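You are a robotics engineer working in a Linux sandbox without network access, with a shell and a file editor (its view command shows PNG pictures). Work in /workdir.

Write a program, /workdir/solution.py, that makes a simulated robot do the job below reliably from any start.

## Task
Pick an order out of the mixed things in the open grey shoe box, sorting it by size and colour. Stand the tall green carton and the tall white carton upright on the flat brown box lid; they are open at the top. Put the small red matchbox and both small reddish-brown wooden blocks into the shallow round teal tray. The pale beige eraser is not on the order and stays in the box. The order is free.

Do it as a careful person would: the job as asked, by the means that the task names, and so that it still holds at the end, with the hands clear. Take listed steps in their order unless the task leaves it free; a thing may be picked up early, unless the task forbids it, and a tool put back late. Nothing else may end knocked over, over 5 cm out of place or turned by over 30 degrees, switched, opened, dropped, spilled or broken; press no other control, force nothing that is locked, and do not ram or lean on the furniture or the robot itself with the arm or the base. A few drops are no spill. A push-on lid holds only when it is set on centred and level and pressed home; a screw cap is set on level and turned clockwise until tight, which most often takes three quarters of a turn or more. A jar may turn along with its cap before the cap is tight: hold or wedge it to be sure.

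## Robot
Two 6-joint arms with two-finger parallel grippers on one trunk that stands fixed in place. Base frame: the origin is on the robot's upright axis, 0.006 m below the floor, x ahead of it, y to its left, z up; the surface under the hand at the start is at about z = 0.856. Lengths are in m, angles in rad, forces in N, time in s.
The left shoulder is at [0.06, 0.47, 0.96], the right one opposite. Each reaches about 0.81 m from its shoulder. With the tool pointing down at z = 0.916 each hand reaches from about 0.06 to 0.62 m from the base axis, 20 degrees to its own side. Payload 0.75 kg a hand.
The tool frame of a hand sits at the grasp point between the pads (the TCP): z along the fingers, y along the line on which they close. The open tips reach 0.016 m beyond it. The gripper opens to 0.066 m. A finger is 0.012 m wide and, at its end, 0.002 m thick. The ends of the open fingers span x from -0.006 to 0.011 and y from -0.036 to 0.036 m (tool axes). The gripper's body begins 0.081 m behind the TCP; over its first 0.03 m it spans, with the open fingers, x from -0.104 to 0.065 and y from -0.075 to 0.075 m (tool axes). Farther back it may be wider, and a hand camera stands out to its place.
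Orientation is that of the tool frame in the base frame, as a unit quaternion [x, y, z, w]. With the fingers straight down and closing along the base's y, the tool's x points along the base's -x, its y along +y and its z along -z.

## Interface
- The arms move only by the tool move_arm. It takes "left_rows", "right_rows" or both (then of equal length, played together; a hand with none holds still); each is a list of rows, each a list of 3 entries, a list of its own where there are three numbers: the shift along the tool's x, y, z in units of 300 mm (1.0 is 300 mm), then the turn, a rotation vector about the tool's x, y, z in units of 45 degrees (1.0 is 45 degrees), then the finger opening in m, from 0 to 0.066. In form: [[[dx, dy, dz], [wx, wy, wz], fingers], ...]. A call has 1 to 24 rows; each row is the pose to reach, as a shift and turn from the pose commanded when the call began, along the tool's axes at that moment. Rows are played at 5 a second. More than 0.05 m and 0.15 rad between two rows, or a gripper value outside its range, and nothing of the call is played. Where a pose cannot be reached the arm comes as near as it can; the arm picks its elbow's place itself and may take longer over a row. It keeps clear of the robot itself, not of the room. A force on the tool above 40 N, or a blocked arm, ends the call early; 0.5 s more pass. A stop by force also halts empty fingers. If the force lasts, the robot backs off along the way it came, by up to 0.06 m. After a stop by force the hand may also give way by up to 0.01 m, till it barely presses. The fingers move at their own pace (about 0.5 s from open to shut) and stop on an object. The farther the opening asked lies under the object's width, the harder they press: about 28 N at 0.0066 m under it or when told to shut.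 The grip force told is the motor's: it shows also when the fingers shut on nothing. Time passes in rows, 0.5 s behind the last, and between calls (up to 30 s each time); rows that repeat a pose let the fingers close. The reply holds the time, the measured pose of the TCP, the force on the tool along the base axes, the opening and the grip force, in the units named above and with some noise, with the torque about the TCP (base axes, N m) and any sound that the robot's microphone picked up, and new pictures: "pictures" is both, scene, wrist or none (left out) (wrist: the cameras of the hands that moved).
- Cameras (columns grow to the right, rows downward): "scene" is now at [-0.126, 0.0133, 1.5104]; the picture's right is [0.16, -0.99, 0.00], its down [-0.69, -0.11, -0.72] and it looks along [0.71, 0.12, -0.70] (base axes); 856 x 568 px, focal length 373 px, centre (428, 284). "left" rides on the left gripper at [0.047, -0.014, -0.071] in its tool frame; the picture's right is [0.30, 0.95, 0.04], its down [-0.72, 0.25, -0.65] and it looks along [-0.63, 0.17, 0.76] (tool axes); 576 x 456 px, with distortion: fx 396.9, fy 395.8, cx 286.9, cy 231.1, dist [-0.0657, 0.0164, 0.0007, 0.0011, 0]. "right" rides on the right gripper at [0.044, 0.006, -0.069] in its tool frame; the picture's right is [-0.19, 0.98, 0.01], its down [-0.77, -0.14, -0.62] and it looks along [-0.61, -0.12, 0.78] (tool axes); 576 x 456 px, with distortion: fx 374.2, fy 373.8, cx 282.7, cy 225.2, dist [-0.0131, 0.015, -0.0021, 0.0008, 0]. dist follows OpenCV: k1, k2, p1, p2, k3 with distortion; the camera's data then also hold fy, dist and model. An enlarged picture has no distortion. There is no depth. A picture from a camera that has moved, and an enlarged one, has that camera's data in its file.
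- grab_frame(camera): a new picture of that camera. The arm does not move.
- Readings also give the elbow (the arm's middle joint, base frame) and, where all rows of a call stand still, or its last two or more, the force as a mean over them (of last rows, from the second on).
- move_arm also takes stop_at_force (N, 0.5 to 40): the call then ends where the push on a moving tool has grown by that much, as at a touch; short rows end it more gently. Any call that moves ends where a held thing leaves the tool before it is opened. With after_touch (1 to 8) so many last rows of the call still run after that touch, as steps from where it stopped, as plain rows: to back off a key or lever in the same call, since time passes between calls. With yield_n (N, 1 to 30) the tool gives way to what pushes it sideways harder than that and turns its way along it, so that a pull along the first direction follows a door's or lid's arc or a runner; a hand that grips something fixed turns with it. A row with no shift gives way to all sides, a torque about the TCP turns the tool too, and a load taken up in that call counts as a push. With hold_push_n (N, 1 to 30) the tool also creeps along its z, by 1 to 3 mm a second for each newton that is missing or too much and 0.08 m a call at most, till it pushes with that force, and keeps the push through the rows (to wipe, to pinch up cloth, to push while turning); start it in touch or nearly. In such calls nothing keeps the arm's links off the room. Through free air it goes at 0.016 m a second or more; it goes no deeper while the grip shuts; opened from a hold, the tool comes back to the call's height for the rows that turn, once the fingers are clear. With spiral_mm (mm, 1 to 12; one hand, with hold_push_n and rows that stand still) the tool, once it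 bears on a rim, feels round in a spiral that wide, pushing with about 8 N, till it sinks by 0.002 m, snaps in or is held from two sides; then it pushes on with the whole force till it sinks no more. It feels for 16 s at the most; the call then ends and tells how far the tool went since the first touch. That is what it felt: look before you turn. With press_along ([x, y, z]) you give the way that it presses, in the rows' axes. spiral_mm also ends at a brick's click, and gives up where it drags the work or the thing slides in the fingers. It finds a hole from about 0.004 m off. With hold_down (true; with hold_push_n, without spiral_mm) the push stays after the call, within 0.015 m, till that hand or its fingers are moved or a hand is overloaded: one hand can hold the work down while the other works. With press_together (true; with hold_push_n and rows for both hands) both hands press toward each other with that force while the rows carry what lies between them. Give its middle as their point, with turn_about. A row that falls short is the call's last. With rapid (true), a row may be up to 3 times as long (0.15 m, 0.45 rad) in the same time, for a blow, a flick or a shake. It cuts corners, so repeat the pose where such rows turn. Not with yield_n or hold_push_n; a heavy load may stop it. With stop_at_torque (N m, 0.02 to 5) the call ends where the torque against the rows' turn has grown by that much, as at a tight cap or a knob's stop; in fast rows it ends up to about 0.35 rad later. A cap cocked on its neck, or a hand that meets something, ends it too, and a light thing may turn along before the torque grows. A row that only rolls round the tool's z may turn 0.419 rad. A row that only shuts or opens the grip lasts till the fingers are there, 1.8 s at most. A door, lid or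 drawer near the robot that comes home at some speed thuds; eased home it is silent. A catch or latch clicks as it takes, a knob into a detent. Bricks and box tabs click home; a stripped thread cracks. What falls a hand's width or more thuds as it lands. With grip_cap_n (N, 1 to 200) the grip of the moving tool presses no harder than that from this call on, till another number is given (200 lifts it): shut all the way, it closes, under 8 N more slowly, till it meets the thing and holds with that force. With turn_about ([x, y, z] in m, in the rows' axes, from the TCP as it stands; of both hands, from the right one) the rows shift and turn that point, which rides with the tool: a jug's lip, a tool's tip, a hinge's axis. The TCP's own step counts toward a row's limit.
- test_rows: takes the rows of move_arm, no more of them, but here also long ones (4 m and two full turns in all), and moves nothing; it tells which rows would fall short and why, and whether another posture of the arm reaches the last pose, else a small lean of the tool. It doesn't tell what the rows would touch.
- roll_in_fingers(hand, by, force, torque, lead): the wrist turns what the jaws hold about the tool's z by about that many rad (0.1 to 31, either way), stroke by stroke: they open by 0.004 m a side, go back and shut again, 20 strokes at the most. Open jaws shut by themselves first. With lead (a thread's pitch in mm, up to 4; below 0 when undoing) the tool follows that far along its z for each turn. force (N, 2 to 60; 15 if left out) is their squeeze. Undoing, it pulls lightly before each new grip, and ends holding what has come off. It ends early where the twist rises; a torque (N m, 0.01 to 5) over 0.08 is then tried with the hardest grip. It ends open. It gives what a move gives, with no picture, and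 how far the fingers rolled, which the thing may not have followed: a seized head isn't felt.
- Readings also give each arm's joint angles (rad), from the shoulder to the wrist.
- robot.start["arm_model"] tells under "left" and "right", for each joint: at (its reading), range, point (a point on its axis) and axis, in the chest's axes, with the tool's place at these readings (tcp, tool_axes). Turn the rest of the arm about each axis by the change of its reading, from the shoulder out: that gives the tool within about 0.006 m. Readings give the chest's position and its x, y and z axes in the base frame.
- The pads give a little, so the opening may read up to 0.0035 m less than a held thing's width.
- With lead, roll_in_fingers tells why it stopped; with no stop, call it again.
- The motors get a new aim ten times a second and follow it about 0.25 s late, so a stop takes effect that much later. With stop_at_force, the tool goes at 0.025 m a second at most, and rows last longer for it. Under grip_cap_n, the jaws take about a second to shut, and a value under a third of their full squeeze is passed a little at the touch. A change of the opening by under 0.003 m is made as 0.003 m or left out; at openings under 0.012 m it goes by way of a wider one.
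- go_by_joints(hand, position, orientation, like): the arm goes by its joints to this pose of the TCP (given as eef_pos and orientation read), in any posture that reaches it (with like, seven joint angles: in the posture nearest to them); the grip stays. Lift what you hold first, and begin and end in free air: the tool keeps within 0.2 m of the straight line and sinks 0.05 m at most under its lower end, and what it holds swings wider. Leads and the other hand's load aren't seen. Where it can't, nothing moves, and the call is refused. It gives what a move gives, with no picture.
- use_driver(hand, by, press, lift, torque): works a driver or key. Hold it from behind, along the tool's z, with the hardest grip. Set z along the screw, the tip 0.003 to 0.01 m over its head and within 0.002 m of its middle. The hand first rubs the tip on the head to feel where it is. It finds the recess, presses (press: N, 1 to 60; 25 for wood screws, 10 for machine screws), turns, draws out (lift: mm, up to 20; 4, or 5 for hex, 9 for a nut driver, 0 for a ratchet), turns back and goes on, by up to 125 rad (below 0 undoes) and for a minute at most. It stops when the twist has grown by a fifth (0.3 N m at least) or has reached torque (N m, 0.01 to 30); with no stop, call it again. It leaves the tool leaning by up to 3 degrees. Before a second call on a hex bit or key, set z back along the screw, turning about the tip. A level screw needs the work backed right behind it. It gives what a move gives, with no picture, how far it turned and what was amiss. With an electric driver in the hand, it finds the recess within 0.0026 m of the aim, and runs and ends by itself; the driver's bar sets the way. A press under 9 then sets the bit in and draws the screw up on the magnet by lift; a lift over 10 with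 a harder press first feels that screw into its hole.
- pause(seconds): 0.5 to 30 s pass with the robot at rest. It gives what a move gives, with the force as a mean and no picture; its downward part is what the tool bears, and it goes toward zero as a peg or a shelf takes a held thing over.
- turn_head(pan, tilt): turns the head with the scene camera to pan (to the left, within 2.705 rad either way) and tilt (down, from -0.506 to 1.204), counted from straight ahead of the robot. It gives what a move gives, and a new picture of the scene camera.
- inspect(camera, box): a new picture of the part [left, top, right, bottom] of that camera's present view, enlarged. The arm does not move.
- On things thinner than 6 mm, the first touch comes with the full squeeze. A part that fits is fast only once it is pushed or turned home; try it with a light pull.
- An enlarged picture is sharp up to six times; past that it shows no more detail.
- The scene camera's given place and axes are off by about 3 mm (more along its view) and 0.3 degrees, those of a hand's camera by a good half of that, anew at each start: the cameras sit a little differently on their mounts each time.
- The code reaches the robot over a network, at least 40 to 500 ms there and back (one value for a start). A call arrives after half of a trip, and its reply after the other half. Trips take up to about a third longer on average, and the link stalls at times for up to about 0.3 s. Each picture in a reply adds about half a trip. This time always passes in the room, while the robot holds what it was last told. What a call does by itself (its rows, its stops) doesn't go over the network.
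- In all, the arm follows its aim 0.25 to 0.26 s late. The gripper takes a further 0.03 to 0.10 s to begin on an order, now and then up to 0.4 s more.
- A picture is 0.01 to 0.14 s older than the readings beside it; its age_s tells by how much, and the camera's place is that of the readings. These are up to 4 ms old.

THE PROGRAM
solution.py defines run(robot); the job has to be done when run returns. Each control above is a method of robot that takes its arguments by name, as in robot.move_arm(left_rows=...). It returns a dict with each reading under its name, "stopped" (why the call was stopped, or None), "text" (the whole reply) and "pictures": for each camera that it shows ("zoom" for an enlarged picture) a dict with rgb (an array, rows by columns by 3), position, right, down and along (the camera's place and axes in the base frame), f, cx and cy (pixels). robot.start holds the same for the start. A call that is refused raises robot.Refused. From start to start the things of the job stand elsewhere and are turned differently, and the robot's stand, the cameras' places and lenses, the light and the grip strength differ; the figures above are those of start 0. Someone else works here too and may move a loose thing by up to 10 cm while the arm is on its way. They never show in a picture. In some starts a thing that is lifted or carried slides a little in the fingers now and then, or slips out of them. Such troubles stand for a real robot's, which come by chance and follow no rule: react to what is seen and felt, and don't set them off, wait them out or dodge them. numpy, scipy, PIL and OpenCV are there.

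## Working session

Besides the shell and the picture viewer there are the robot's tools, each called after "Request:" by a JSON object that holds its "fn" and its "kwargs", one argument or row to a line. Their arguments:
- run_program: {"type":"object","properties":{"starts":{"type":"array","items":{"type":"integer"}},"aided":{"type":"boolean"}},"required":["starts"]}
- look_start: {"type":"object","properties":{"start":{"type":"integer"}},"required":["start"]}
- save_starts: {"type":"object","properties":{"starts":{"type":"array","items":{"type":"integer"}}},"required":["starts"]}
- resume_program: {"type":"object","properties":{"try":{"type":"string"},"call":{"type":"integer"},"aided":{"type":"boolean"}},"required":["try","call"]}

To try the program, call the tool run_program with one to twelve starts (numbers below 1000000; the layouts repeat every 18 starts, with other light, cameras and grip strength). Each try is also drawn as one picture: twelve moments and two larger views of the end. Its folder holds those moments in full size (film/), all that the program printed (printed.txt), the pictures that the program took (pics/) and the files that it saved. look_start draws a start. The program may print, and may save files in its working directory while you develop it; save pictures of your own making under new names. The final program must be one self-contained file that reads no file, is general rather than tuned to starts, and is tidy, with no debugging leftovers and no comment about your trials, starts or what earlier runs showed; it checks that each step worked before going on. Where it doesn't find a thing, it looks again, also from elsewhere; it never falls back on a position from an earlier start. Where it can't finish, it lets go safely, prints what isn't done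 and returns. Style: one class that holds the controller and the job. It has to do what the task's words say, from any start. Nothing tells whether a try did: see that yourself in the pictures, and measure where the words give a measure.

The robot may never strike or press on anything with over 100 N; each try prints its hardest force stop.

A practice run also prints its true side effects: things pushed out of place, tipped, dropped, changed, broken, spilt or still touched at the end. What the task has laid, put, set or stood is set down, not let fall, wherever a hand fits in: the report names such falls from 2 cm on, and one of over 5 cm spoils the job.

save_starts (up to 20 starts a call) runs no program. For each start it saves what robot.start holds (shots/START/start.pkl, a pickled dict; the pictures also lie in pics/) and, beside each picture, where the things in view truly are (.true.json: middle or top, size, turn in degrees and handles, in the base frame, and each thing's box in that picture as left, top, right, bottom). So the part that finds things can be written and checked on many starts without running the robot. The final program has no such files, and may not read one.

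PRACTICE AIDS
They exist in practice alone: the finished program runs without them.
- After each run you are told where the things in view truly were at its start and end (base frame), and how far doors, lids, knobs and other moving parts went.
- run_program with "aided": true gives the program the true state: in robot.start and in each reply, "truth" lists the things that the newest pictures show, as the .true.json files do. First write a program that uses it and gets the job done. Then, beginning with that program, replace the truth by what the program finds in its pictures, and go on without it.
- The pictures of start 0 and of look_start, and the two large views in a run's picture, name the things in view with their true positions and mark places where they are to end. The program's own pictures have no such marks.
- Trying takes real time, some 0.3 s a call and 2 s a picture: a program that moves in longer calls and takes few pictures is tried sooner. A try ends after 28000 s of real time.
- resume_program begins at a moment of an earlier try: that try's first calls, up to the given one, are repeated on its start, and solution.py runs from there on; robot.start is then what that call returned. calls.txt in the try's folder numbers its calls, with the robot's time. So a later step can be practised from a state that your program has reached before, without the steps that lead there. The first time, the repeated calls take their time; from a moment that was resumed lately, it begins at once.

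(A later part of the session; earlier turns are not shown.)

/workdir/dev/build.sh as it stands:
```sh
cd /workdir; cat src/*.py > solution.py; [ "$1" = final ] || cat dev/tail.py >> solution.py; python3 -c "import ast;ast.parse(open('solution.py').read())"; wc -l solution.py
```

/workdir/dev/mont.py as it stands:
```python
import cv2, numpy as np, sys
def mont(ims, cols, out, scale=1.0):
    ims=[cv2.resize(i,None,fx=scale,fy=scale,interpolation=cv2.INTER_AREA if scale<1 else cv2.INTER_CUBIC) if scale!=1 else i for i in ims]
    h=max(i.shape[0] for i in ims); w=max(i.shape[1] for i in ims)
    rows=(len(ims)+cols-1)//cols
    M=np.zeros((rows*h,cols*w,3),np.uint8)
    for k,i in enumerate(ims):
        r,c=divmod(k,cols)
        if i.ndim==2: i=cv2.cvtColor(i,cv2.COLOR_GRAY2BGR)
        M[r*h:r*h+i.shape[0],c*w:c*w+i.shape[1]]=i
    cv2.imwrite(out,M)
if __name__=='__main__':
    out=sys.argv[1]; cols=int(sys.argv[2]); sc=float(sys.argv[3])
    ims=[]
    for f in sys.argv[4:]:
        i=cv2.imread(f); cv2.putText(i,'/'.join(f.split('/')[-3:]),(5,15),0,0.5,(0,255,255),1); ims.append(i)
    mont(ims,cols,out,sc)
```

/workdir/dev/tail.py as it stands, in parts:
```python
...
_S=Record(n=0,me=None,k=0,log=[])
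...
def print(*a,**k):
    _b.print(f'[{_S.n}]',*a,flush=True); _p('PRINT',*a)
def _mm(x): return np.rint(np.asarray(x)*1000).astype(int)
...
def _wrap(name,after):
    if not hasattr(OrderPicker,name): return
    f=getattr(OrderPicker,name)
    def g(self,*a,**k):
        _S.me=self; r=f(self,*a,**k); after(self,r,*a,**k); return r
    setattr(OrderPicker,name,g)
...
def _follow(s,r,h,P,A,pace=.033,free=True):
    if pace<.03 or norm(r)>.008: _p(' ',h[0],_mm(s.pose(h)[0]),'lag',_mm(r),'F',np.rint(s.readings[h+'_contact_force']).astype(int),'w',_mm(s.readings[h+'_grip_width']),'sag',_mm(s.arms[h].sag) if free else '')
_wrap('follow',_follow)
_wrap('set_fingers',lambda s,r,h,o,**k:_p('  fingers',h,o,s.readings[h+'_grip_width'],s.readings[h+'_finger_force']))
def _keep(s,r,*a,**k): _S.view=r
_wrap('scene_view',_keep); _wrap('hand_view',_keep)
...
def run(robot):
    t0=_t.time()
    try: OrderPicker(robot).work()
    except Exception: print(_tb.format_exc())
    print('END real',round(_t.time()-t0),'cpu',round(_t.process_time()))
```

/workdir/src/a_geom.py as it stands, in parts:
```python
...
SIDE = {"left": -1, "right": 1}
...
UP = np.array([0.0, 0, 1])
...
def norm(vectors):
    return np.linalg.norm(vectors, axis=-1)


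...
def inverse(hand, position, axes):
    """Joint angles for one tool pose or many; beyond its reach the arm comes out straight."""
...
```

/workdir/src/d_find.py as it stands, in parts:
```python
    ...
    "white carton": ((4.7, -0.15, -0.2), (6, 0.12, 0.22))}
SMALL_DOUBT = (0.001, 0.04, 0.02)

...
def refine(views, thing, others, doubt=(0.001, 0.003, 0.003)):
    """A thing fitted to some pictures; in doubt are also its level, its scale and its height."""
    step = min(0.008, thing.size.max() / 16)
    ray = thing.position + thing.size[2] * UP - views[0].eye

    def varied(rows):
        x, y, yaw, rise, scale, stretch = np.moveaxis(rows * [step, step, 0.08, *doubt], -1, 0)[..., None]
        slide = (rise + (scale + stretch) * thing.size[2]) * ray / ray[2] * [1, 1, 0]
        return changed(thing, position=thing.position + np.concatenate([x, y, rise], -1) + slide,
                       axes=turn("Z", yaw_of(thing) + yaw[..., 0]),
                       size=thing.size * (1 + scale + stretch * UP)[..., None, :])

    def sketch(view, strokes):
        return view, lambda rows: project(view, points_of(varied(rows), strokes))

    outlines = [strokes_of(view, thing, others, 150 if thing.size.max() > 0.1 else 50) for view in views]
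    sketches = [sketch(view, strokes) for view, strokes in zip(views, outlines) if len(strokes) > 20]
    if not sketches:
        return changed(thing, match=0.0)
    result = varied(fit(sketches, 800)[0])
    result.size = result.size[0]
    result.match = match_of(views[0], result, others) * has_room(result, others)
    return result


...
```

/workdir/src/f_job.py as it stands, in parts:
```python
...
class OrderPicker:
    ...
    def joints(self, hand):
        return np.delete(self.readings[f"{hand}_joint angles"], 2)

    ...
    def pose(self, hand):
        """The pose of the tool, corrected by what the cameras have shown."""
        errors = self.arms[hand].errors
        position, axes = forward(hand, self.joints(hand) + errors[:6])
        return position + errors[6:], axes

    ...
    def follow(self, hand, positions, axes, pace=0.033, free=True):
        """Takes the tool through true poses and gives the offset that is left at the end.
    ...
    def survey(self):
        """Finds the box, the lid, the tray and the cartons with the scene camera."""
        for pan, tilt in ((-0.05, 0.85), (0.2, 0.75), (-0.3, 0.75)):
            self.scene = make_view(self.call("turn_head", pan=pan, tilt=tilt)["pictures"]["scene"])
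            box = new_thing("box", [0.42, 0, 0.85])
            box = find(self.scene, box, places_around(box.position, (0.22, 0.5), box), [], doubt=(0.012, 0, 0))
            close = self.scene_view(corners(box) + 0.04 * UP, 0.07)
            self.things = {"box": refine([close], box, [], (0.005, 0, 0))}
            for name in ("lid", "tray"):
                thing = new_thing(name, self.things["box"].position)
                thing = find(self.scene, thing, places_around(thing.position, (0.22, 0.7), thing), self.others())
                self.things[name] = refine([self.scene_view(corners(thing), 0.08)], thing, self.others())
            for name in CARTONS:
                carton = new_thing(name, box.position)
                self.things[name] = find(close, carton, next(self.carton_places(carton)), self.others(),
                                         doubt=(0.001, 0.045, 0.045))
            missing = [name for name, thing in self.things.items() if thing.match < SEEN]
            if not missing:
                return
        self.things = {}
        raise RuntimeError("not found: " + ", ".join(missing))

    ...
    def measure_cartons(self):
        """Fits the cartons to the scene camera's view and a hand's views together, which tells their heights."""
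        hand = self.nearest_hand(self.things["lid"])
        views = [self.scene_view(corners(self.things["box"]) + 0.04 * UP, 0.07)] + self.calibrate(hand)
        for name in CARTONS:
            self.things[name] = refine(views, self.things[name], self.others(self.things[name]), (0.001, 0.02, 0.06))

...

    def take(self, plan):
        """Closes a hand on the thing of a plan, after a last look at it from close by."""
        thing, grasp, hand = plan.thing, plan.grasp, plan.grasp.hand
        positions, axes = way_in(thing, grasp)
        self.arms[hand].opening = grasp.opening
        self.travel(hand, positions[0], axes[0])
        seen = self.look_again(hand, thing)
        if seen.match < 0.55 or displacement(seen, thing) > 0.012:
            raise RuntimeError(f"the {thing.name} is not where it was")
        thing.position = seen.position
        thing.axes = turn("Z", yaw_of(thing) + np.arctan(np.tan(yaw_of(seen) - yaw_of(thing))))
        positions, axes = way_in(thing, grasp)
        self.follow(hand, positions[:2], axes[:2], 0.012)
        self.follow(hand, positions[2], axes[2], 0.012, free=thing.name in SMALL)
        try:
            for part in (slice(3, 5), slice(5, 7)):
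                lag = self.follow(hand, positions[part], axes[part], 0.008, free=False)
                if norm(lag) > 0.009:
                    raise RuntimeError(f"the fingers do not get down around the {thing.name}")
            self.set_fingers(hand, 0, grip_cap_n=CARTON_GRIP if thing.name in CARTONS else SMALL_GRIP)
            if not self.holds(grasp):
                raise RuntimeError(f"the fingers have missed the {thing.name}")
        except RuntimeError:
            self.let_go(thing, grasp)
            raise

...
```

View /workdir/view/m.png

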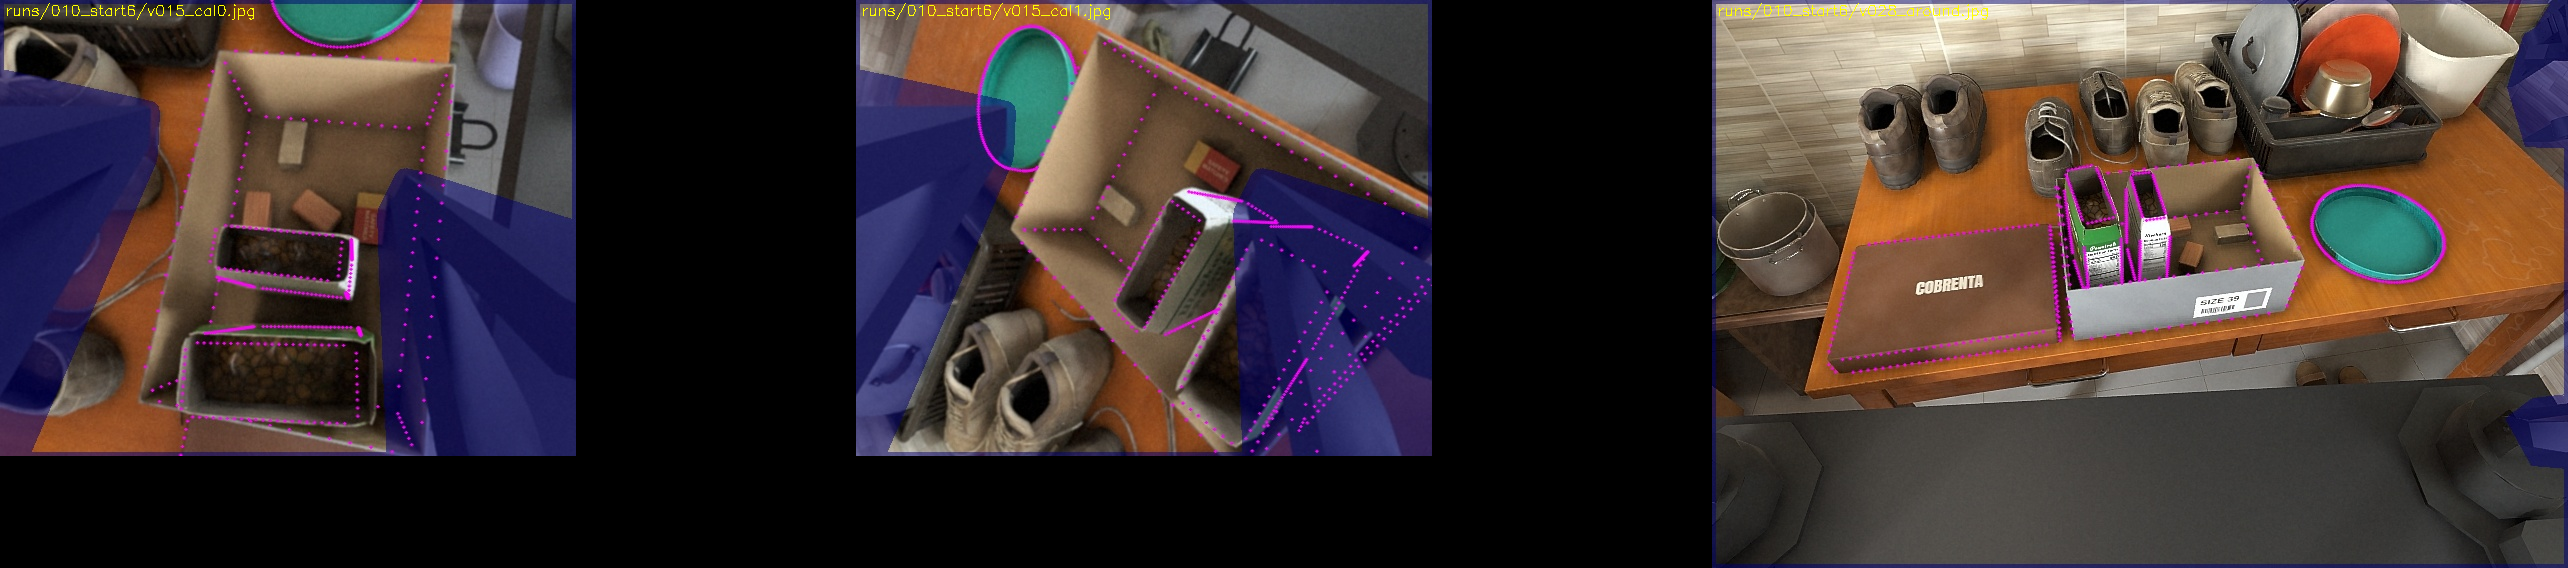

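```bash
cd /workdir && grep -B6 -A12 "not where" runs/010_start6/log.txt | cut -c1-220; for s in 0 4 8 17; do grep -E "measured|again" runs/010_start$s/log.txt | cut -c1-120; done; python3 dev/mont.py view/m.png 3 1.0 runs/010_start6/v15*_box.jpg runs/010_start6/v161_again.jpg runs/010_start6/v16[2-9]_box.jpg
```

```text
[157 412.4] tray: block[ 497 -444  858] y-24 s[49 29 19] m0.89
[159 419.1]   align [ 2  2  0  9 -5  1] 0.71
[159 419.1] box: block[ 464 -111  859] y-81 s[50 30 20] m0.80 matchbox[ 339 -135  859] y-83 s[55 31 14] m0.73 eraser[ 447 -204  859] y-83 s[54 27 19] m0.70
[159 419.1] PLAN 0.6 right block g0.3 w50/66 [ 90   0 -24] off[ 0 -1 18] back[ 0  0 54] -> tray[ 426 -486  858] tw0
[161 427.6]   align [-2  0  0 -2  2  3] 0.71
[161 427.6] again block[ 464 -111  859] y-81 s[50 30 20] m0.00 shift [0 0 0]
[161 427.6] PRINT Setback: the block is not where it was
[163 433.2] around False 0.78 0.79 0.91 0.82 0.89
[164 433.2] tray: block[ 497 -444  858] y-24 s[49 29 19] m0.88
[166 439.5]   align [ 1  0  0  5 -5  0] 0.73
[166 439.5] box: block[454 -27 859] y-80 s[50 30 20] m0.76 matchbox[ 340 -135  859] y-84 s[55 31 15] m0.77 eraser[ 447 -204  859] y-83 s[54 27 19] m0.67
[166 439.5] PLAN 0.6 right block g0.3 w50/66 [ 90   0 -24] off[ 0 -1 18] back[ 0  0 54] -> tray[ 426 -486  858] tw0
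[168 447.9]   align [ 0 -1 -1 -3  2  1] 0.52
[168 447.9] again block[453 -30 859] y-79 s[50 30 20] m0.89 shift [-1 -3  0]
[169 450.1]   r [450 -28 922] lag [-2  2  0] F [-1  0  4] w 66 sag [ 3 19  7  2  1 -1]
[170 451.6]   r [452 -30 913] lag [0 1 0] F [2 3 6] w 66 sag [ 3 18  7  5 -1 -2]
[171 453.4]   r [453 -30 896] lag [1 0 1] F [3 6 6] w 66 sag 
[172 455.3]   r [453 -30 880] lag [1 1 3] F [3 5 6] w 66 sag 
[173 457.2]   fingers right 0 0.0508 12.4
[ 15  29.5] measured green carton[446 144 867] y9 s[115  53 181] m0.81
[ 15  29.5] measured white carton[435  70 867] y4 s[118  49 175] m0.88
[ 19  45.9] again green carton[448 146 866] y8 s[115  53 181] m0.70 shift [ 2  2 -1]
[ 45 109.1] again white carton[434  71 867] y4 s[118  49 175] m0.79 shift [-2  2  0]
[ 78 186.9] again matchbox[439 -17 867] y-76 s[54 31 14] m0.83 shift [0 3 0]
[106 252.0] again block[378 -12 866] y88 s[46 28 18] m0.80 shift [-5  1  0]
[133 313.6] again block[518 -15 866] y-39 s[47 28 18] m0.85 shift [ 8 -1  0]
[ 15  28.1] measured green carton[378  26 845] y14 s[116  54 198] m0.79
[ 15  28.1] measured white carton[385 -42 845] y15 s[118  49 174] m0.74
[ 19  44.3] again green carton[376  29 846] y13 s[117  54 198] m0.84 shift [-2  2  1]
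[ 50 116.6] again white carton[386 -42 845] y15 s[118  49 174] m0.80 shift [1 1 0]
[ 79 178.3] again white carton[354  22 846] y1 s[118  50 175] m0.81 shift [-1  1  1]
[109 249.4] again block[ 391 -115  845] y-94 s[47 28 19] m0.85 shift [ 3 -1 -1]
[137 312.2] again block[ 443 -121  845] y41 s[45 27 18] m0.86 shift [0 0 0]
[164 371.6] again matchbox[ 325 -117  845] y-34 s[51 29 14] m0.84 shift [ 0 -1  0]
[ 15  35.0] measured green carton[424 123 843] y-13 s[131  60 204] m0.81
[ 15  35.0] measured white carton[417  46 843] y-20 s[107  45 157] m0.86
[ 19  53.6] again green carton[423 122 843] y-13 s[131  60 204] m0.71 shift [-2 -1  0]
[ 45 124.3] again white carton[415  46 843] y-21 s[106  45 157] m0.81 shift [-2 -1 -1]
[ 78 213.7] again block[418 -36 843] y22 s[49 29 20] m0.89 shift [4 2 0]
[105 290.0] again matchbox[351 -11 844] y78 s[56 32 15] m0.90 shift [-5  3  0]
[133 368.2] again block[484  -9 843] y-57 s[48 29 19] m0.98 shift [-3  1  0]
[ 15  31.7] measured green carton[351 -60 861] y-21 s[119  55 193] m0.78
[ 15  31.7] measured white carton[ 352 -143  861] y-2 s[123  51 179] m0.81
[ 19  53.1] again green carton[351 -61 860] y-20 s[119  55 193] m0.78 shift [-1 -1 -1]
[ 48 128.4] again white carton[ 352 -139  862] y-2 s[123  51 180] m0.79 shift [0 3 0]
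[ 74 192.0] again white carton[348 -98 863] y-32 s[123  52 181] m0.80 shift [-3  1  1]
[ 82 208.3] TEXT stopped in row 9 (left hand): the force on the tool passed its limit at 40 N (the readings are from aft
[ 82 208.3] PRINT Setback: the left arm stopped: stopped in row 9 (left hand): the force on the tool passed its limit at
```

View /workdir/view/m.png

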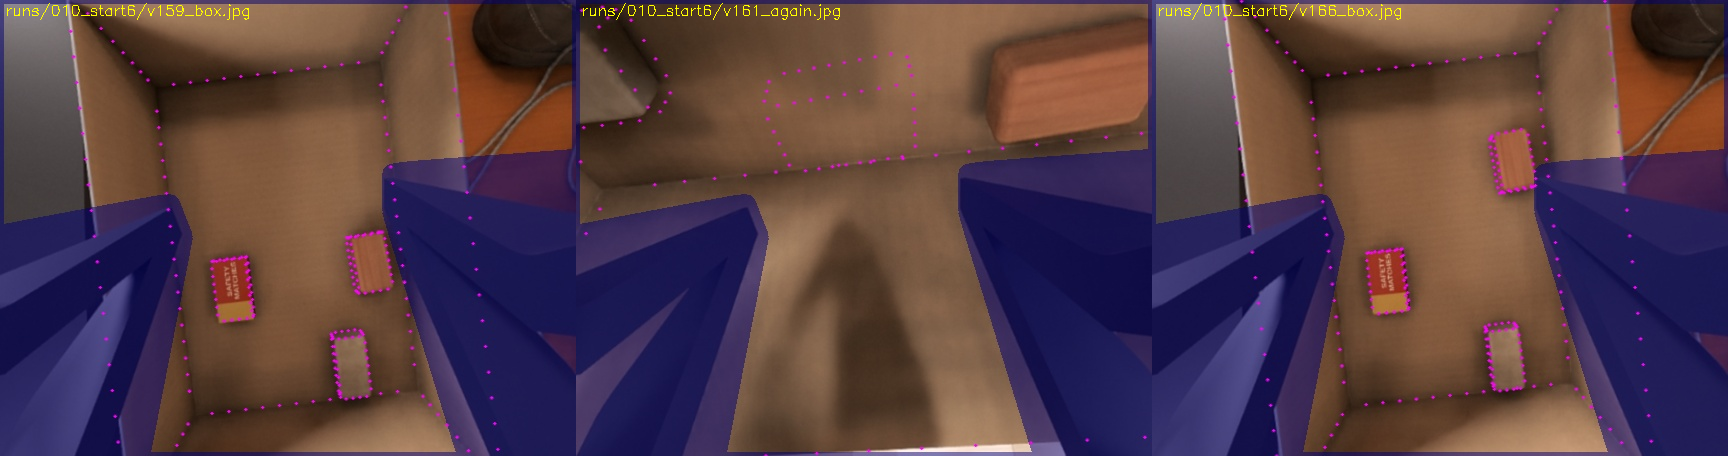

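```bash
cd /workdir && python3 - <<'E'
def sub(f,a,b,n=1):
    s=open(f).read(); assert s.count(a)>=1,(f,a); open(f,'w').write(s.replace(a,b))
sub('src/d_find.py','''in doubt are also its level, its scale and its height."""''','''in doubt are also its level, its scale and how slender it is."""''')
sub('src/d_find.py','''(1 + scale + stretch * UP)''','''(1 + scale + stretch * [-1, -1, 1])''')
sub('src/d_find.py','SMALL_DOUBT = (0.001, 0.04, 0.02)','SMALL_DOUBT, CARTON_DOUBT = (0.001, 0.037, 0.015), (0.001, 0.04, 0.035)')
sub('src/f_job.py','doubt=(0.001, 0.045, 0.045)','doubt=CARTON_DOUBT')
sub('src/f_job.py','(0.001, 0.02, 0.06)','CARTON_DOUBT')
sub('src/f_job.py','''            for part in (slice(3, 5), slice(5, 7)):
                lag = self.follow(hand, positions[part], axes[part], 0.008, free=False)
                if norm(lag) > 0.009:
                    raise RuntimeError(f"the fingers do not get down around the {thing.name}")
''','''            self.reach_in(hand, positions[2:], axes[2:])
''')
sub('src/f_job.py','''    def take(self, plan):''','''    def reach_in(self, hand, positions, axes):
        """Goes through the last poses before a grasp; a finger that lands on something is tried further aside."""
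        across, step, aside, shifts = axes[-1][:, 1], 1, 0, None
        while step < len(positions):
            if norm(self.follow(hand, positions[step] + aside * across, axes[step], 0.008, free=False)) < 0.009:
                step += 1
                continue
            if shifts is None:
                side = np.copysign(1, np.cross(across, UP) @ self.readings[f"{hand}_moment"])
                shifts = [side * shift for shift in (0.004, -0.004, 0.008, -0.008)]
            if not shifts:
                raise RuntimeError("the fingers do not get down around the thing")
            step, aside = max(step - 2, 0), shifts.pop(0)

    def take(self, plan):''')
s=open('dev/tail.py').read()
s=s.replace("""'w',_mm(s.readings[h+'_grip_width']),""","""'M',round(float(np.cross(s.pose(h)[1][:,1],UP)@s.readings[h+'_moment']),2),'w',_mm(s.readings[h+'_grip_width']),""")
s=s.replace("""def _keep(s,r,*a,**k): _S.view=r""","""import copy as _cp
def _keep(s,r,*a,**k):
    _S.view=r
    _pk.dump(dict(png=cv2.imencode('.png',r.rgb)[1],f=r.f,centre=r.centre,eye=r.eye,axes=r.axes,usable=cv2.imencode('.png',r.usable)[1],things=s.things,small=s.small,
        poses={h:s.pose(h) for h in SIDE},errors={h:s.arms[h].errors for h in SIDE},widths={h:s.readings[h+'_grip_width'] for h in SIDE}),open(f'd{_S.n:03d}_{a[0] if isinstance(a[0],str) else "scene"}.pkl','wb'))
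def _play(s,r,h,P,A,**k):
    _S.log.append(dict(n=_S.n,hand=h,cmd=inverse(h,P[-1],A[-1]),q=s.joints(h),aim=s.arms[h].aim,drag=s.arms[h].drag,F=r[h+'_contact_force'],M=r[h+'_moment'],w=r[h+'_grip_width'],opening=s.arms[h].opening))
_wrap('play',_play)""")
s=s.replace("    print('END real'","    _pk.dump(_S.log,open('moves.pkl','wb'))\n    print('END real'")
open('dev/tail.py','w').write(s)
E
cat > dev/sub.py <<'E'
def sub(f,a,b):
    s=open('/workdir/'+f).read(); assert s.count(a)==1,(f,s.count(a),a); open('/workdir/'+f,'w').write(s.replace(a,b))
E
bash dev/build.sh
```

```text
1399 solution.py
```

Request:
{"fn": "run_program", "kwargs": {
  "starts": [13,6,7,2,16,5,3,11]
}}

```text
start 13: the program ran to its end; ended at 476 s after 187 calls; force stops 0; side effects: none; picture: runs/011_start13/film.png
truly, at the start (base frame, m): pasta box middle [0.472, 0.123, 0.952], turned -175.0 degrees; box lid middle [0.436, 0.348, 0.863], turned -85.0 degrees; fragrant rice box middle [0.474, 0.044, 0.934], turned -169.0 degrees; matchbox middle [0.484, -0.055, 0.857], turned 125.0 degrees; teal lid top [0.486, -0.373, 0.85], turned -179.0 degrees; cedar block middle [0.528, -0.018, 0.859], turned 109.0 degrees; cedar block middle [0.421, -0.058, 0.859], turned -86.0 degrees; shoe box middle [0.472, 0.008, 0.906], turned -85.0 degrees; suede eraser middle [0.527, -0.108, 0.86], turned -85.0 degrees; tub lid middle [0.486, -0.373, 0.856], turned -179.0 degrees; left table drawer middle [0.514, 0.19, 0.745], slid to 0.0 (shut 0.0, open 0.32)
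truly, at the end (base frame, m): pasta box middle [0.438, 0.4, 0.983], turned -175.0 degrees; box lid middle [0.436, 0.348, 0.863], turned -85.0 degrees; fragrant rice box middle [0.448, 0.289, 0.965], turned -169.0 degrees; matchbox middle [0.485, -0.05, 0.857], turned 124.0 degrees; teal lid top [0.483, -0.378, 0.85], turned -179.0 degrees; cedar block middle [0.53, -0.376, 0.859], turned 139.0 degrees; cedar block middle [0.475, -0.345, 0.859], turned -115.0 degrees; tub lid middle [0.483, -0.378, 0.856], turned -179.0 degrees
truly, parts that move: left table drawer slides from 0 (shut) to 320 (open) mm: 0 at the start, 0 to 0 on the way, 0 at the end; shoe tongue turns from 0 (shut) to 60 (open) degrees: -1.1 at the start, -1.1 to 0.1 on the way, -1.1 at the end; right eyelet flap turns from 0 (shut) to 95 (open) degrees: -0.4 at the start, -0.4 to -0.4 on the way, -0.4 at the end; left eyelet flap turns from 0 (shut) to 95 (open) degrees: -0.6 at the start, -0.6 to -0.6 on the way, -0.6 at the end; shoe tongue turns from 0 (shut) to 60 (open) degrees: -1.1 at the start, -1.1 to -1.1 on the way, -1.1 at the end; shoe tongue turns from 0 (shut) to 60 (open) degrees: -0.3 at the start, -0.3 to -0.3 on the way, -0.3 at the end; shoe tongue turns from 0 (shut) to 60 (open) degrees: 0 at the start, 0 to 0 on the way, 0 at the end; shoe tongue turns from 0 (shut) to 60 (open) degrees: 0.1 at the start, 0.1 to 0.1 on the way, 0.1 at the end
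[19] Setback: the green carton is not where it was
[157] Setback: the matchbox is not where it was
[166] Setback: the matchbox is not where it was
[175] Setback: the matchbox is not where it was
[184] Setback: the matchbox is not where it was
[187] END real 394 cpu 48

start 6: the program ran to its end; ended at 478 s after 198 calls; force stops 0; side effects: none; picture: runs/011_start6/film.png
truly, at the start (base frame, m): pasta box middle [0.368, 0.021, 0.944], turned -168.0 degrees; box lid middle [0.344, 0.24, 0.869], turned -84.0 degrees; fragrant rice box middle [0.388, -0.057, 0.935], turned -172.0 degrees; matchbox middle [0.334, -0.138, 0.862], turned 96.0 degrees; teal lid top [0.437, -0.455, 0.855], turned -5.0 degrees; cedar block middle [0.46, -0.113, 0.866], turned -80.0 degrees; cedar block middle [0.393, -0.131, 0.866], turned 156.0 degrees; suede eraser middle [0.442, -0.207, 0.865], turned -84.0 degrees; shoe box middle [0.384, -0.092, 0.912], turned -84.0 degrees; tub lid middle [0.437, -0.455, 0.862], turned -5.0 degrees; left table drawer middle [0.424, 0.091, 0.751], slid to 0.0 (shut 0.0, open 0.32); serving spoon middle [0.621, -0.431, 0.918], turned -82.0 degrees; left sneaker's shoelace middle [0.633, 0.032, 0.88]; lace end middle [0.676, -0.14, 0.908]; drinking glass middle [0.692, -0.328, 0.907], turned -84.0 degrees; shoe tongue middle [0.698, -0.118, 0.945], turned to -1.1 degrees (shut 0.0, open 60.0)
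truly, at the end (base frame, m): pasta box middle [0.346, 0.29, 0.975], turned -166.0 degrees; box lid middle [0.344, 0.24, 0.869], turned -84.0 degrees; fragrant rice box middle [0.353, 0.184, 0.966], turned -157.0 degrees; matchbox middle [0.429, -0.407, 0.862], turned 21.0 degrees; teal lid top [0.445, -0.445, 0.855], turned -4.0 degrees; cedar block middle [0.431, -0.479, 0.866], turned -80.0 degrees; cedar block middle [0.492, -0.446, 0.866], turned 160.0 degrees; tub lid middle [0.445, -0.445, 0.862], turned -4.0 degrees; serving spoon middle [0.621, -0.431, 0.918], turned -82.0 degrees; suede eraser middle [0.442, -0.218, 0.865], turned -84.0 degrees; steel bowl middle [0.707, -0.448, 0.978], turned -84.0 degrees; shoe tongue middle [0.707, 0.404, 0.978], turned to 0.1 degrees (shut 0.0, open 60.0); mesh scourer middle [0.644, -0.555, 0.897]
truly, parts that move: left table drawer slides from 0 (shut) to 320 (open) mm: 0 at the start, 0 to 0 on the way, 0 at the end; shoe tongue turns from 0 (shut) to 60 (open) degrees: -1.1 at the start, -1.1 to 0.1 on the way, 0.1 at the end; right eyelet flap turns from 0 (shut) to 95 (open) degrees: -0.4 at the start, -0.4 to -0.4 on the way, -0.4 at the end; shoe tongue turns from 0 (shut) to 60 (open) degrees: -1.1 at the start, -1.1 to -1.1 on the way, -1.1 at the end; shoe tongue turns from 0 (shut) to 60 (open) degrees: -0.3 at the start, -0.3 to -0.3 on the way, -0.3 at the end; shoe tongue turns from 0 (shut) to 60 (open) degrees: 0.1 at the start, 0.1 to 0.1 on the way, 0.1 at the end; shoe tongue turns from 0 (shut) to 60 (open) degrees: 0 at the start, 0 to 0 on the way, 0 at the end; shoe tongue turns from 0 (shut) to 60 (open) degrees: -1.1 at the start, -1.1 to -1.1 on the way, -1.1 at the end
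[107] Setback: the block is not where it was
[198] END real 435 cpu 48

start 7: the program ran to its end; ended at 220 s after 86 calls; force stops 1, the hardest at 40 N; side effects: pantry rice box is still touched; picture: runs/011_start7/film.png
truly, at the start (base frame, m): pasta box middle [0.339, 0.015, 0.961], turned 174.0 degrees; box lid middle [0.343, 0.237, 0.872], turned -93.0 degrees; fragrant rice box middle [0.346, -0.071, 0.946], turned -179.0 degrees; matchbox middle [0.34, -0.131, 0.866], turned 179.0 degrees; teal lid top [0.358, -0.432, 0.858], turned -167.0 degrees; cedar block middle [0.407, -0.153, 0.868], turned 107.0 degrees; cedar block middle [0.284, -0.154, 0.868], turned 97.0 degrees; shoe box middle [0.336, -0.105, 0.915], turned -91.0 degrees; suede eraser middle [0.377, -0.226, 0.868], turned -91.0 degrees; tub lid middle [0.358, -0.432, 0.865], turned -167.0 degrees; left table drawer middle [0.399, 0.071, 0.754], slid to 0.0 (shut 0.0, open 0.32); lace end middle [0.618, -0.19, 0.911]; shoe tongue middle [0.644, -0.172, 0.948], turned to -1.1 degrees (shut 0.0, open 60.0); left sneaker's shoelace middle [0.596, -0.031, 0.882]; drinking glass middle [0.61, -0.379, 0.909], turned -92.0 degrees; serving spoon middle [0.525, -0.472, 0.921], turned -89.0 degrees
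truly, at the end (base frame, m): pasta box middle [0.347, 0.29, 0.992], turned 174.0 degrees; box lid middle [0.344, 0.237, 0.872], turned -93.0 degrees; fragrant rice box middle [0.345, -0.07, 0.962], turned -179.0 degrees; matchbox middle [0.34, -0.131, 0.866], turned 179.0 degrees; teal lid top [0.358, -0.432, 0.858], turned -167.0 degrees; cedar block middle [0.407, -0.153, 0.868], turned 107.0 degrees; cedar block middle [0.284, -0.154, 0.868], turned 97.0 degrees; shoe box middle [0.336, -0.105, 0.915], turned -92.0 degrees; suede eraser middle [0.378, -0.226, 0.868], turned -92.0 degrees; left sneaker's shoelace middle [0.596, -0.031, 0.882]; left table drawer middle [0.399, 0.071, 0.754], slid to 0.0 (shut 0.0, open 0.32); serving spoon middle [0.525, -0.472, 0.921], turned -89.0 degrees; lace end middle [0.618, -0.19, 0.911]; tub lid middle [0.358, -0.432, 0.865], turned -167.0 degrees; shoe tongue middle [0.644, -0.172, 0.948], turned to -1.1 degrees (shut 0.0, open 60.0); steel bowl middle [0.609, -0.5, 0.981], turned -91.0 degrees
truly, parts that move: left table drawer slides from 0 (shut) to 320 (open) mm: 0 at the start, 0 to 0 on the way, 0 at the end; shoe tongue turns from 0 (shut) to 60 (open) degrees: -1.1 at the start, -1.1 to 0.1 on the way, -1.1 at the end; left eyelet flap turns from 0 (shut) to 95 (open) degrees: -0.6 at the start, -0.6 to -0.6 on the way, -0.6 at the end; right eyelet flap turns from 0 (shut) to 95 (open) degrees: -0.4 at the start, -0.4 to -0.4 on the way, -0.4 at the end; shoe tongue turns from 0 (shut) to 60 (open) degrees: -0.3 at the start, -0.3 to -0.3 on the way, -0.3 at the end; shoe tongue turns from 0 (shut) to 60 (open) degrees: 0 at the start, 0 to 0 on the way, 0 at the end
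[36] Setback: the fingers do not get down around the thing
[86] Setback: the left arm stopped: stopped in row 4 (left hand): the force on the tool passed its limit at 40 N (the readings are from after the stop); the commanded pose is now the measured one
[86] END real 220 cpu 35

start 2: the program ran to its end; ended at 215 s after 93 calls; force stops 1, the hardest at 40 N; side effects: pantry rice box is still touched; picture: runs/011_start2/film.png
truly, at the start (base frame, m): pasta box middle [0.363, -0.01, 0.936], turned 175.0 degrees; box lid middle [0.351, 0.206, 0.859], turned -87.0 degrees; fragrant rice box middle [0.376, -0.092, 0.935], turned -178.0 degrees; matchbox middle [0.377, -0.19, 0.852], turned -63.0 degrees; teal lid top [0.38, -0.483, 0.845], turned -68.0 degrees; cedar block middle [0.444, -0.174, 0.855], turned 94.0 degrees; cedar block middle [0.318, -0.171, 0.855], turned 92.0 degrees; shoe box middle [0.371, -0.129, 0.901], turned -87.0 degrees; suede eraser middle [0.422, -0.247, 0.855], turned -87.0 degrees; left table drawer middle [0.422, 0.052, 0.74], slid to 0.0 (shut 0.0, open 0.32); tub lid middle [0.38, -0.483, 0.851], turned -68.0 degrees; left sneaker's shoelace middle [0.633, -0.025, 0.869]
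truly, at the end (base frame, m): pasta box middle [0.331, 0.259, 0.967], turned 175.0 degrees; box lid middle [0.351, 0.206, 0.859], turned -87.0 degrees; fragrant rice box middle [0.339, -0.03, 0.991], turned -179.0 degrees; matchbox middle [0.377, -0.189, 0.852], turned -63.0 degrees; teal lid top [0.38, -0.483, 0.845], turned -68.0 degrees; cedar block middle [0.445, -0.173, 0.855], turned 94.0 degrees; cedar block middle [0.319, -0.17, 0.855], turned 92.0 degrees; shoe box middle [0.372, -0.128, 0.901], turned -88.0 degrees; suede eraser middle [0.422, -0.246, 0.855], turned -88.0 degrees; left table drawer middle [0.422, 0.052, 0.74], slid to 0.0 (shut 0.0, open 0.32); tub lid middle [0.38, -0.483, 0.851], turned -68.0 degrees; left sneaker's shoelace middle [0.633, -0.025, 0.869]; serving spoon middle [0.586, -0.481, 0.907], turned -85.0 degrees; lace end middle [0.659, -0.194, 0.897]; shoe tongue middle [0.683, -0.174, 0.934], turned to -1.1 degrees (shut 0.0, open 60.0); steel bowl middle [0.671, -0.504, 0.967], turned -87.0 degrees
truly, parts that move: left table drawer slides from 0 (shut) to 320 (open) mm: 0 at the start, 0 to 0 on the way, 0 at the end; shoe tongue turns from 0 (shut) to 60 (open) degrees: 0.1 at the start, 0.1 to 0.1 on the way, 0.1 at the end; shoe tongue turns from 0 (shut) to 60 (open) degrees: 0 at the start, 0 to 0 on the way, 0 at the end; shoe tongue turns from 0 (shut) to 60 (open) degrees: -1.1 at the start, -1.1 to 0.1 on the way, -1.1 at the end; right eyelet flap turns from 0 (shut) to 95 (open) degrees: -0.4 at the start, -0.4 to -0.4 on the way, -0.4 at the end; shoe tongue turns from 0 (shut) to 60 (open) degrees: -1.1 at the start, -1.1 to -1.1 on the way, -1.1 at the end; shoe tongue turns from 0 (shut) to 60 (open) degrees: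 -0.2 at the start, -0.2 to -0.2 on the way, -0.2 at the end; shoe tongue turns from 0 (shut) to 60 (open) degrees: -1.1 at the start, -1.1 to -1.1 on the way, -1.1 at the end
[93] Setback: the left arm stopped: stopped in row 8 (left hand): the force on the tool passed its limit at 40 N (the readings are from after the stop); the commanded pose is now the measured one
[93] END real 216 cpu 26

start 16: the program ran to its end; ended at 521 s after 205 calls; force stops 0; side effects: none; picture: runs/011_start16/film.png
truly, at the start (base frame, m): pasta box middle [0.402, 0.031, 0.942], turned 177.0 degrees; box lid middle [0.375, 0.246, 0.866], turned -87.0 degrees; fragrant rice box middle [0.405, -0.05, 0.933], turned -165.0 degrees; matchbox middle [0.472, -0.133, 0.859], turned -8.0 degrees; teal lid top [0.423, -0.426, 0.852], turned -108.0 degrees; cedar block middle [0.411, -0.144, 0.863], turned -72.0 degrees; cedar block middle [0.348, -0.155, 0.863], turned -87.0 degrees; suede eraser middle [0.453, -0.205, 0.862], turned -87.0 degrees; tub lid middle [0.423, -0.426, 0.859], turned -108.0 degrees; shoe box middle [0.4, -0.088, 0.908], turned -87.0 degrees; serving spoon middle [0.621, -0.437, 0.915], turned -85.0 degrees; drinking glass middle [0.697, -0.338, 0.903], turned -87.0 degrees; lace end middle [0.69, -0.149, 0.905]; steel bowl middle [0.706, -0.458, 0.974], turned -87.0 degrees; wooden stirring paddle middle [0.704, -0.386, 0.914], turned -87.0 degrees; shoe tongue middle [0.713, -0.128, 0.942], turned to -1.1 degrees (shut 0.0, open 60.0)
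truly, at the end (base frame, m): pasta box middle [0.374, 0.3, 0.973], turned 177.0 degrees; box lid middle [0.375, 0.246, 0.866], turned -87.0 degrees; fragrant rice box middle [0.382, 0.187, 0.964], turned -165.0 degrees; matchbox middle [0.456, -0.434, 0.859], turned -8.0 degrees; teal lid top [0.41, -0.435, 0.852], turned -108.0 degrees; cedar block middle [0.387, -0.475, 0.863], turned -73.0 degrees; cedar block middle [0.393, -0.402, 0.863], turned -132.0 degrees; tub lid middle [0.41, -0.435, 0.859], turned -108.0 degrees; serving spoon middle [0.621, -0.437, 0.915], turned -85.0 degrees; suede eraser middle [0.451, -0.21, 0.862], turned -87.0 degrees; steel bowl middle [0.706, -0.458, 0.974], turned -87.0 degrees; mesh scourer middle [0.639, -0.562, 0.893]
truly, parts that move: shoe tongue turns from 0 (shut) to 60 (open) degrees: -1.1 at the start, -1.1 to 0.1 on the way, -1.1 at the end; left table drawer slides from 0 (shut) to 320 (open) mm: 0 at the start, 0 to 0 on the way, 0 at the end; right eyelet flap turns from 0 (shut) to 95 (open) degrees: -0.4 at the start, -0.4 to -0.4 on the way, -0.4 at the end; shoe tongue turns from 0 (shut) to 60 (open) degrees: -1.1 at the start, -1.1 to -1.1 on the way, -1.1 at the end; shoe tongue turns from 0 (shut) to 60 (open) degrees: -0.2 at the start, -0.2 to -0.2 on the way, -0.2 at the end; shoe tongue turns from 0 (shut) to 60 (open) degrees: 0.1 at the start, 0.1 to 0.1 on the way, 0.1 at the end; shoe tongue turns from 0 (shut) to 60 (open) degrees: 0 at the start, 0 to 0 on the way, 0 at the end; shoe tongue turns from 0 (shut) to 60 (open) degrees: -1.1 at the start, -1.1 to -1.1 on the way, -1.1 at the end
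[143] Setback: the block is not where it was
[205] END real 438 cpu 45

start 5: the program ran to its end; ended at 388 s after 177 calls; force stops 0; side effects: none; picture: runs/011_start5/film.png
truly, at the start (base frame, m): pasta box middle [0.361, 0.084, 0.934], turned -175.0 degrees; box lid middle [0.338, 0.301, 0.859], turned -85.0 degrees; fragrant rice box middle [0.376, -0.001, 0.933], turned 5.0 degrees; matchbox middle [0.445, -0.082, 0.852], turned -138.0 degrees; teal lid top [0.376, -0.363, 0.845], turned 32.0 degrees; cedar block middle [0.326, -0.097, 0.855], turned 118.0 degrees; cedar block middle [0.379, -0.075, 0.855], turned 75.0 degrees; shoe box middle [0.37, -0.036, 0.902], turned -85.0 degrees; suede eraser middle [0.425, -0.152, 0.855], turned -85.0 degrees; tub lid middle [0.376, -0.363, 0.852], turned 32.0 degrees; left table drawer middle [0.415, 0.146, 0.741], slid to 0.0 (shut 0.0, open 0.32); left sneaker's shoelace middle [0.614, 0.073, 0.87]; lace end middle [0.661, -0.091, 0.898]; serving spoon middle [0.598, -0.381, 0.908], turned -83.0 degrees; drinking glass middle [0.672, -0.28, 0.897], turned -85.0 degrees; shoe tongue middle [0.684, -0.07, 0.935], turned to -1.1 degrees (shut 0.0, open 60.0)
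truly, at the end (base frame, m): pasta box middle [0.327, 0.353, 0.965], turned -175.0 degrees; box lid middle [0.338, 0.301, 0.859], turned -85.0 degrees; fragrant rice box middle [0.343, 0.241, 0.964], turned 4.0 degrees; matchbox middle [0.344, -0.32, 0.852], turned -180.0 degrees; teal lid top [0.366, -0.352, 0.845], turned 32.0 degrees; cedar block middle [0.348, -0.391, 0.855], turned 132.0 degrees; cedar block middle [0.411, -0.353, 0.855], turned 75.0 degrees; tub lid middle [0.366, -0.352, 0.852], turned 32.0 degrees; serving spoon middle [0.598, -0.381, 0.908], turned -83.0 degrees; mesh scourer middle [0.619, -0.505, 0.887]; steel bowl middle [0.684, -0.4, 0.968], turned -85.0 degrees; table spoon middle [0.612, -0.361, 0.865], turned -86.0 degrees; shoe tongue middle [0.706, 0.452, 0.968], turned to 0.1 degrees (shut 0.0, open 60.0); lace end middle [0.672, 0.471, 0.914]; fork middle [0.623, -0.353, 0.863], turned 96.0 degrees
truly, parts that move: left table drawer slides from 0 (shut) to 320 (open) mm: 0 at the start, 0 to 0 on the way, 0 at the end; shoe tongue turns from 0 (shut) to 60 (open) degrees: -1.1 at the start, -1.1 to 0.1 on the way, 0.1 at the end; right eyelet flap turns from 0 (shut) to 95 (open) degrees: -0.4 at the start, -0.4 to -0.4 on the way, -0.4 at the end; shoe tongue turns from 0 (shut) to 60 (open) degrees: -1.1 at the start, -1.1 to -1.1 on the way, -1.1 at the end; shoe tongue turns from 0 (shut) to 60 (open) degrees: -0.3 at the start, -0.3 to -0.3 on the way, -0.3 at the end; shoe tongue turns from 0 (shut) to 60 (open) degrees: 0.1 at the start, 0.1 to 0.1 on the way, 0.1 at the end; shoe tongue turns from 0 (shut) to 60 (open) degrees: 0 at the start, 0 to 0 on the way, 0 at the end; left eyelet flap turns from 0 (shut) to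 95 (open) degrees: -0.6 at the start, -0.6 to -0.6 on the way, -0.6 at the end
[85] Setback: the block is not where it was
[177] END real 368 cpu 46

start 3: the program ran to its end; ended at 142 s after 60 calls; force stops 0; side effects: pantry rice box is still touched; picture: runs/011_start3/film.png
truly, at the start (base frame, m): pasta box middle [0.373, -0.012, 0.962], turned 167.0 degrees; box lid middle [0.397, 0.206, 0.875], turned -95.0 degrees; fragrant rice box middle [0.363, -0.098, 0.947], turned 165.0 degrees; matchbox middle [0.381, -0.192, 0.868], turned -11.0 degrees; teal lid top [0.338, -0.46, 0.861], turned -51.0 degrees; cedar block middle [0.445, -0.167, 0.87], turned -83.0 degrees; cedar block middle [0.316, -0.175, 0.87], turned -105.0 degrees; suede eraser middle [0.412, -0.253, 0.871], turned -93.0 degrees; shoe box middle [0.374, -0.131, 0.917], turned -93.0 degrees; tub lid middle [0.338, -0.46, 0.867], turned -51.0 degrees; drinking glass middle [0.64, -0.413, 0.912], turned -93.0 degrees; lace end middle [0.654, -0.225, 0.913]; serving spoon middle [0.553, -0.503, 0.923], turned -91.0 degrees; shoe tongue middle [0.68, -0.206, 0.951], turned to -1.1 degrees (shut 0.0, open 60.0); wooden stirring paddle middle [0.641, -0.462, 0.923], turned -93.0 degrees; steel bowl middle [0.635, -0.534, 0.983], turned -93.0 degrees
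truly, at the end (base frame, m): pasta box middle [0.401, 0.259, 0.993], turned 167.0 degrees; box lid middle [0.397, 0.206, 0.875], turned -95.0 degrees; fragrant rice box middle [0.363, -0.098, 0.961], turned 166.0 degrees; matchbox middle [0.381, -0.192, 0.868], turned -11.0 degrees; teal lid top [0.338, -0.46, 0.861], turned -51.0 degrees; cedar block middle [0.445, -0.167, 0.87], turned -83.0 degrees; cedar block middle [0.316, -0.175, 0.87], turned -105.0 degrees; shoe box middle [0.374, -0.131, 0.917], turned -93.0 degrees; suede eraser middle [0.412, -0.253, 0.871], turned -93.0 degrees; left table drawer middle [0.442, 0.044, 0.757], slid to 0.0 (shut 0.0, open 0.32); tub lid middle [0.338, -0.46, 0.867], turned -51.0 degrees; left sneaker's shoelace middle [0.654, -0.06, 0.885]; lace end middle [0.654, -0.225, 0.913]; serving spoon middle [0.553, -0.503, 0.923], turned -91.0 degrees; shoe tongue middle [0.68, -0.206, 0.951], turned to -1.1 degrees (shut 0.0, open 60.0); lace end middle [0.702, -0.169, 0.91]
truly, parts that move: shoe tongue turns from 0 (shut) to 60 (open) degrees: -1.1 at the start, -1.1 to 0.1 on the way, -1.1 at the end; right table drawer slides from 0 (shut) to 320 (open) mm: 0 at the start, 0 to 0 on the way, 0 at the end; left table drawer slides from 0 (shut) to 320 (open) mm: 0 at the start, 0 to 0 on the way, 0 at the end
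[60] Setback: the white carton has caught on something
[60] END real 145 cpu 17

start 11: the program ran to its end; ended at 463 s after 204 calls; force stops 0; side effects: none; picture: runs/011_start11/film.png
truly, at the start (base frame, m): pasta box middle [0.368, -0.018, 0.948], turned 2.0 degrees; box lid middle [0.354, 0.204, 0.871], turned -86.0 degrees; fragrant rice box middle [0.394, -0.1, 0.945], turned -160.0 degrees; matchbox middle [0.331, -0.193, 0.864], turned -82.0 degrees; teal lid top [0.364, -0.43, 0.857], turned 88.0 degrees; cedar block middle [0.446, -0.173, 0.868], turned 165.0 degrees; cedar block middle [0.38, -0.18, 0.868], turned -95.0 degrees; shoe box middle [0.383, -0.13, 0.913], turned -86.0 degrees; tub lid middle [0.364, -0.43, 0.864], turned 88.0 degrees; suede eraser middle [0.436, -0.247, 0.867], turned -86.0 degrees; left table drawer middle [0.429, 0.052, 0.753], slid to 0.0 (shut 0.0, open 0.32); left sneaker's shoelace middle [0.633, -0.028, 0.882]; serving spoon middle [0.607, -0.477, 0.92], turned -84.0 degrees; drinking glass middle [0.682, -0.377, 0.908], turned -86.0 degrees; lace end middle [0.673, -0.188, 0.91]; steel bowl middle [0.693, -0.497, 0.979], turned -86.0 degrees
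truly, at the end (base frame, m): pasta box middle [0.355, 0.256, 0.978], turned 2.0 degrees; box lid middle [0.354, 0.203, 0.871], turned -86.0 degrees; fragrant rice box middle [0.361, 0.144, 0.976], turned -175.0 degrees; matchbox middle [0.356, -0.49, 0.864], turned -158.0 degrees; teal lid top [0.366, -0.448, 0.857], turned 88.0 degrees; cedar block middle [0.418, -0.452, 0.868], turned 165.0 degrees; cedar block middle [0.354, -0.415, 0.868], turned -95.0 degrees; tub lid middle [0.366, -0.448, 0.864], turned 88.0 degrees; serving spoon middle [0.607, -0.477, 0.92], turned -84.0 degrees; suede eraser middle [0.439, -0.243, 0.867], turned -85.0 degrees; steel bowl middle [0.693, -0.497, 0.979], turned -86.0 degrees; mesh scourer middle [0.626, -0.602, 0.898]; plastic tumbler middle [0.695, -0.497, 0.936], turned -86.0 degrees
truly, parts that move: left table drawer slides from 0 (shut) to 320 (open) mm: 0 at the start, 0 to 0 on the way, 0 at the end; shoe tongue turns from 0 (shut) to 60 (open) degrees: 0.1 at the start, 0.1 to 0.1 on the way, 0.1 at the end; shoe tongue turns from 0 (shut) to 60 (open) degrees: 0 at the start, 0 to 0 on the way, 0 at the end; left eyelet flap turns from 0 (shut) to 95 (open) degrees: -0.6 at the start, -0.6 to -0.6 on the way, -0.6 at the end; shoe tongue turns from 0 (shut) to 60 (open) degrees: -1.1 at the start, -1.1 to 0.1 on the way, -1.1 at the end; right eyelet flap turns from 0 (shut) to 95 (open) degrees: -0.6 at the start, -0.6 to -0.6 on the way, -0.6 at the end; shoe tongue turns from 0 (shut) to 60 (open) degrees: -1.1 at the start, -1.1 to -1.1 on the way, -1.1 at the end; shoe tongue turns from 0 (shut) to 60 (open) degrees: -0.3 at the start, -0.3 to -0.3 on the way, -0.3 at the end
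[204] END real 408 cpu 39
```

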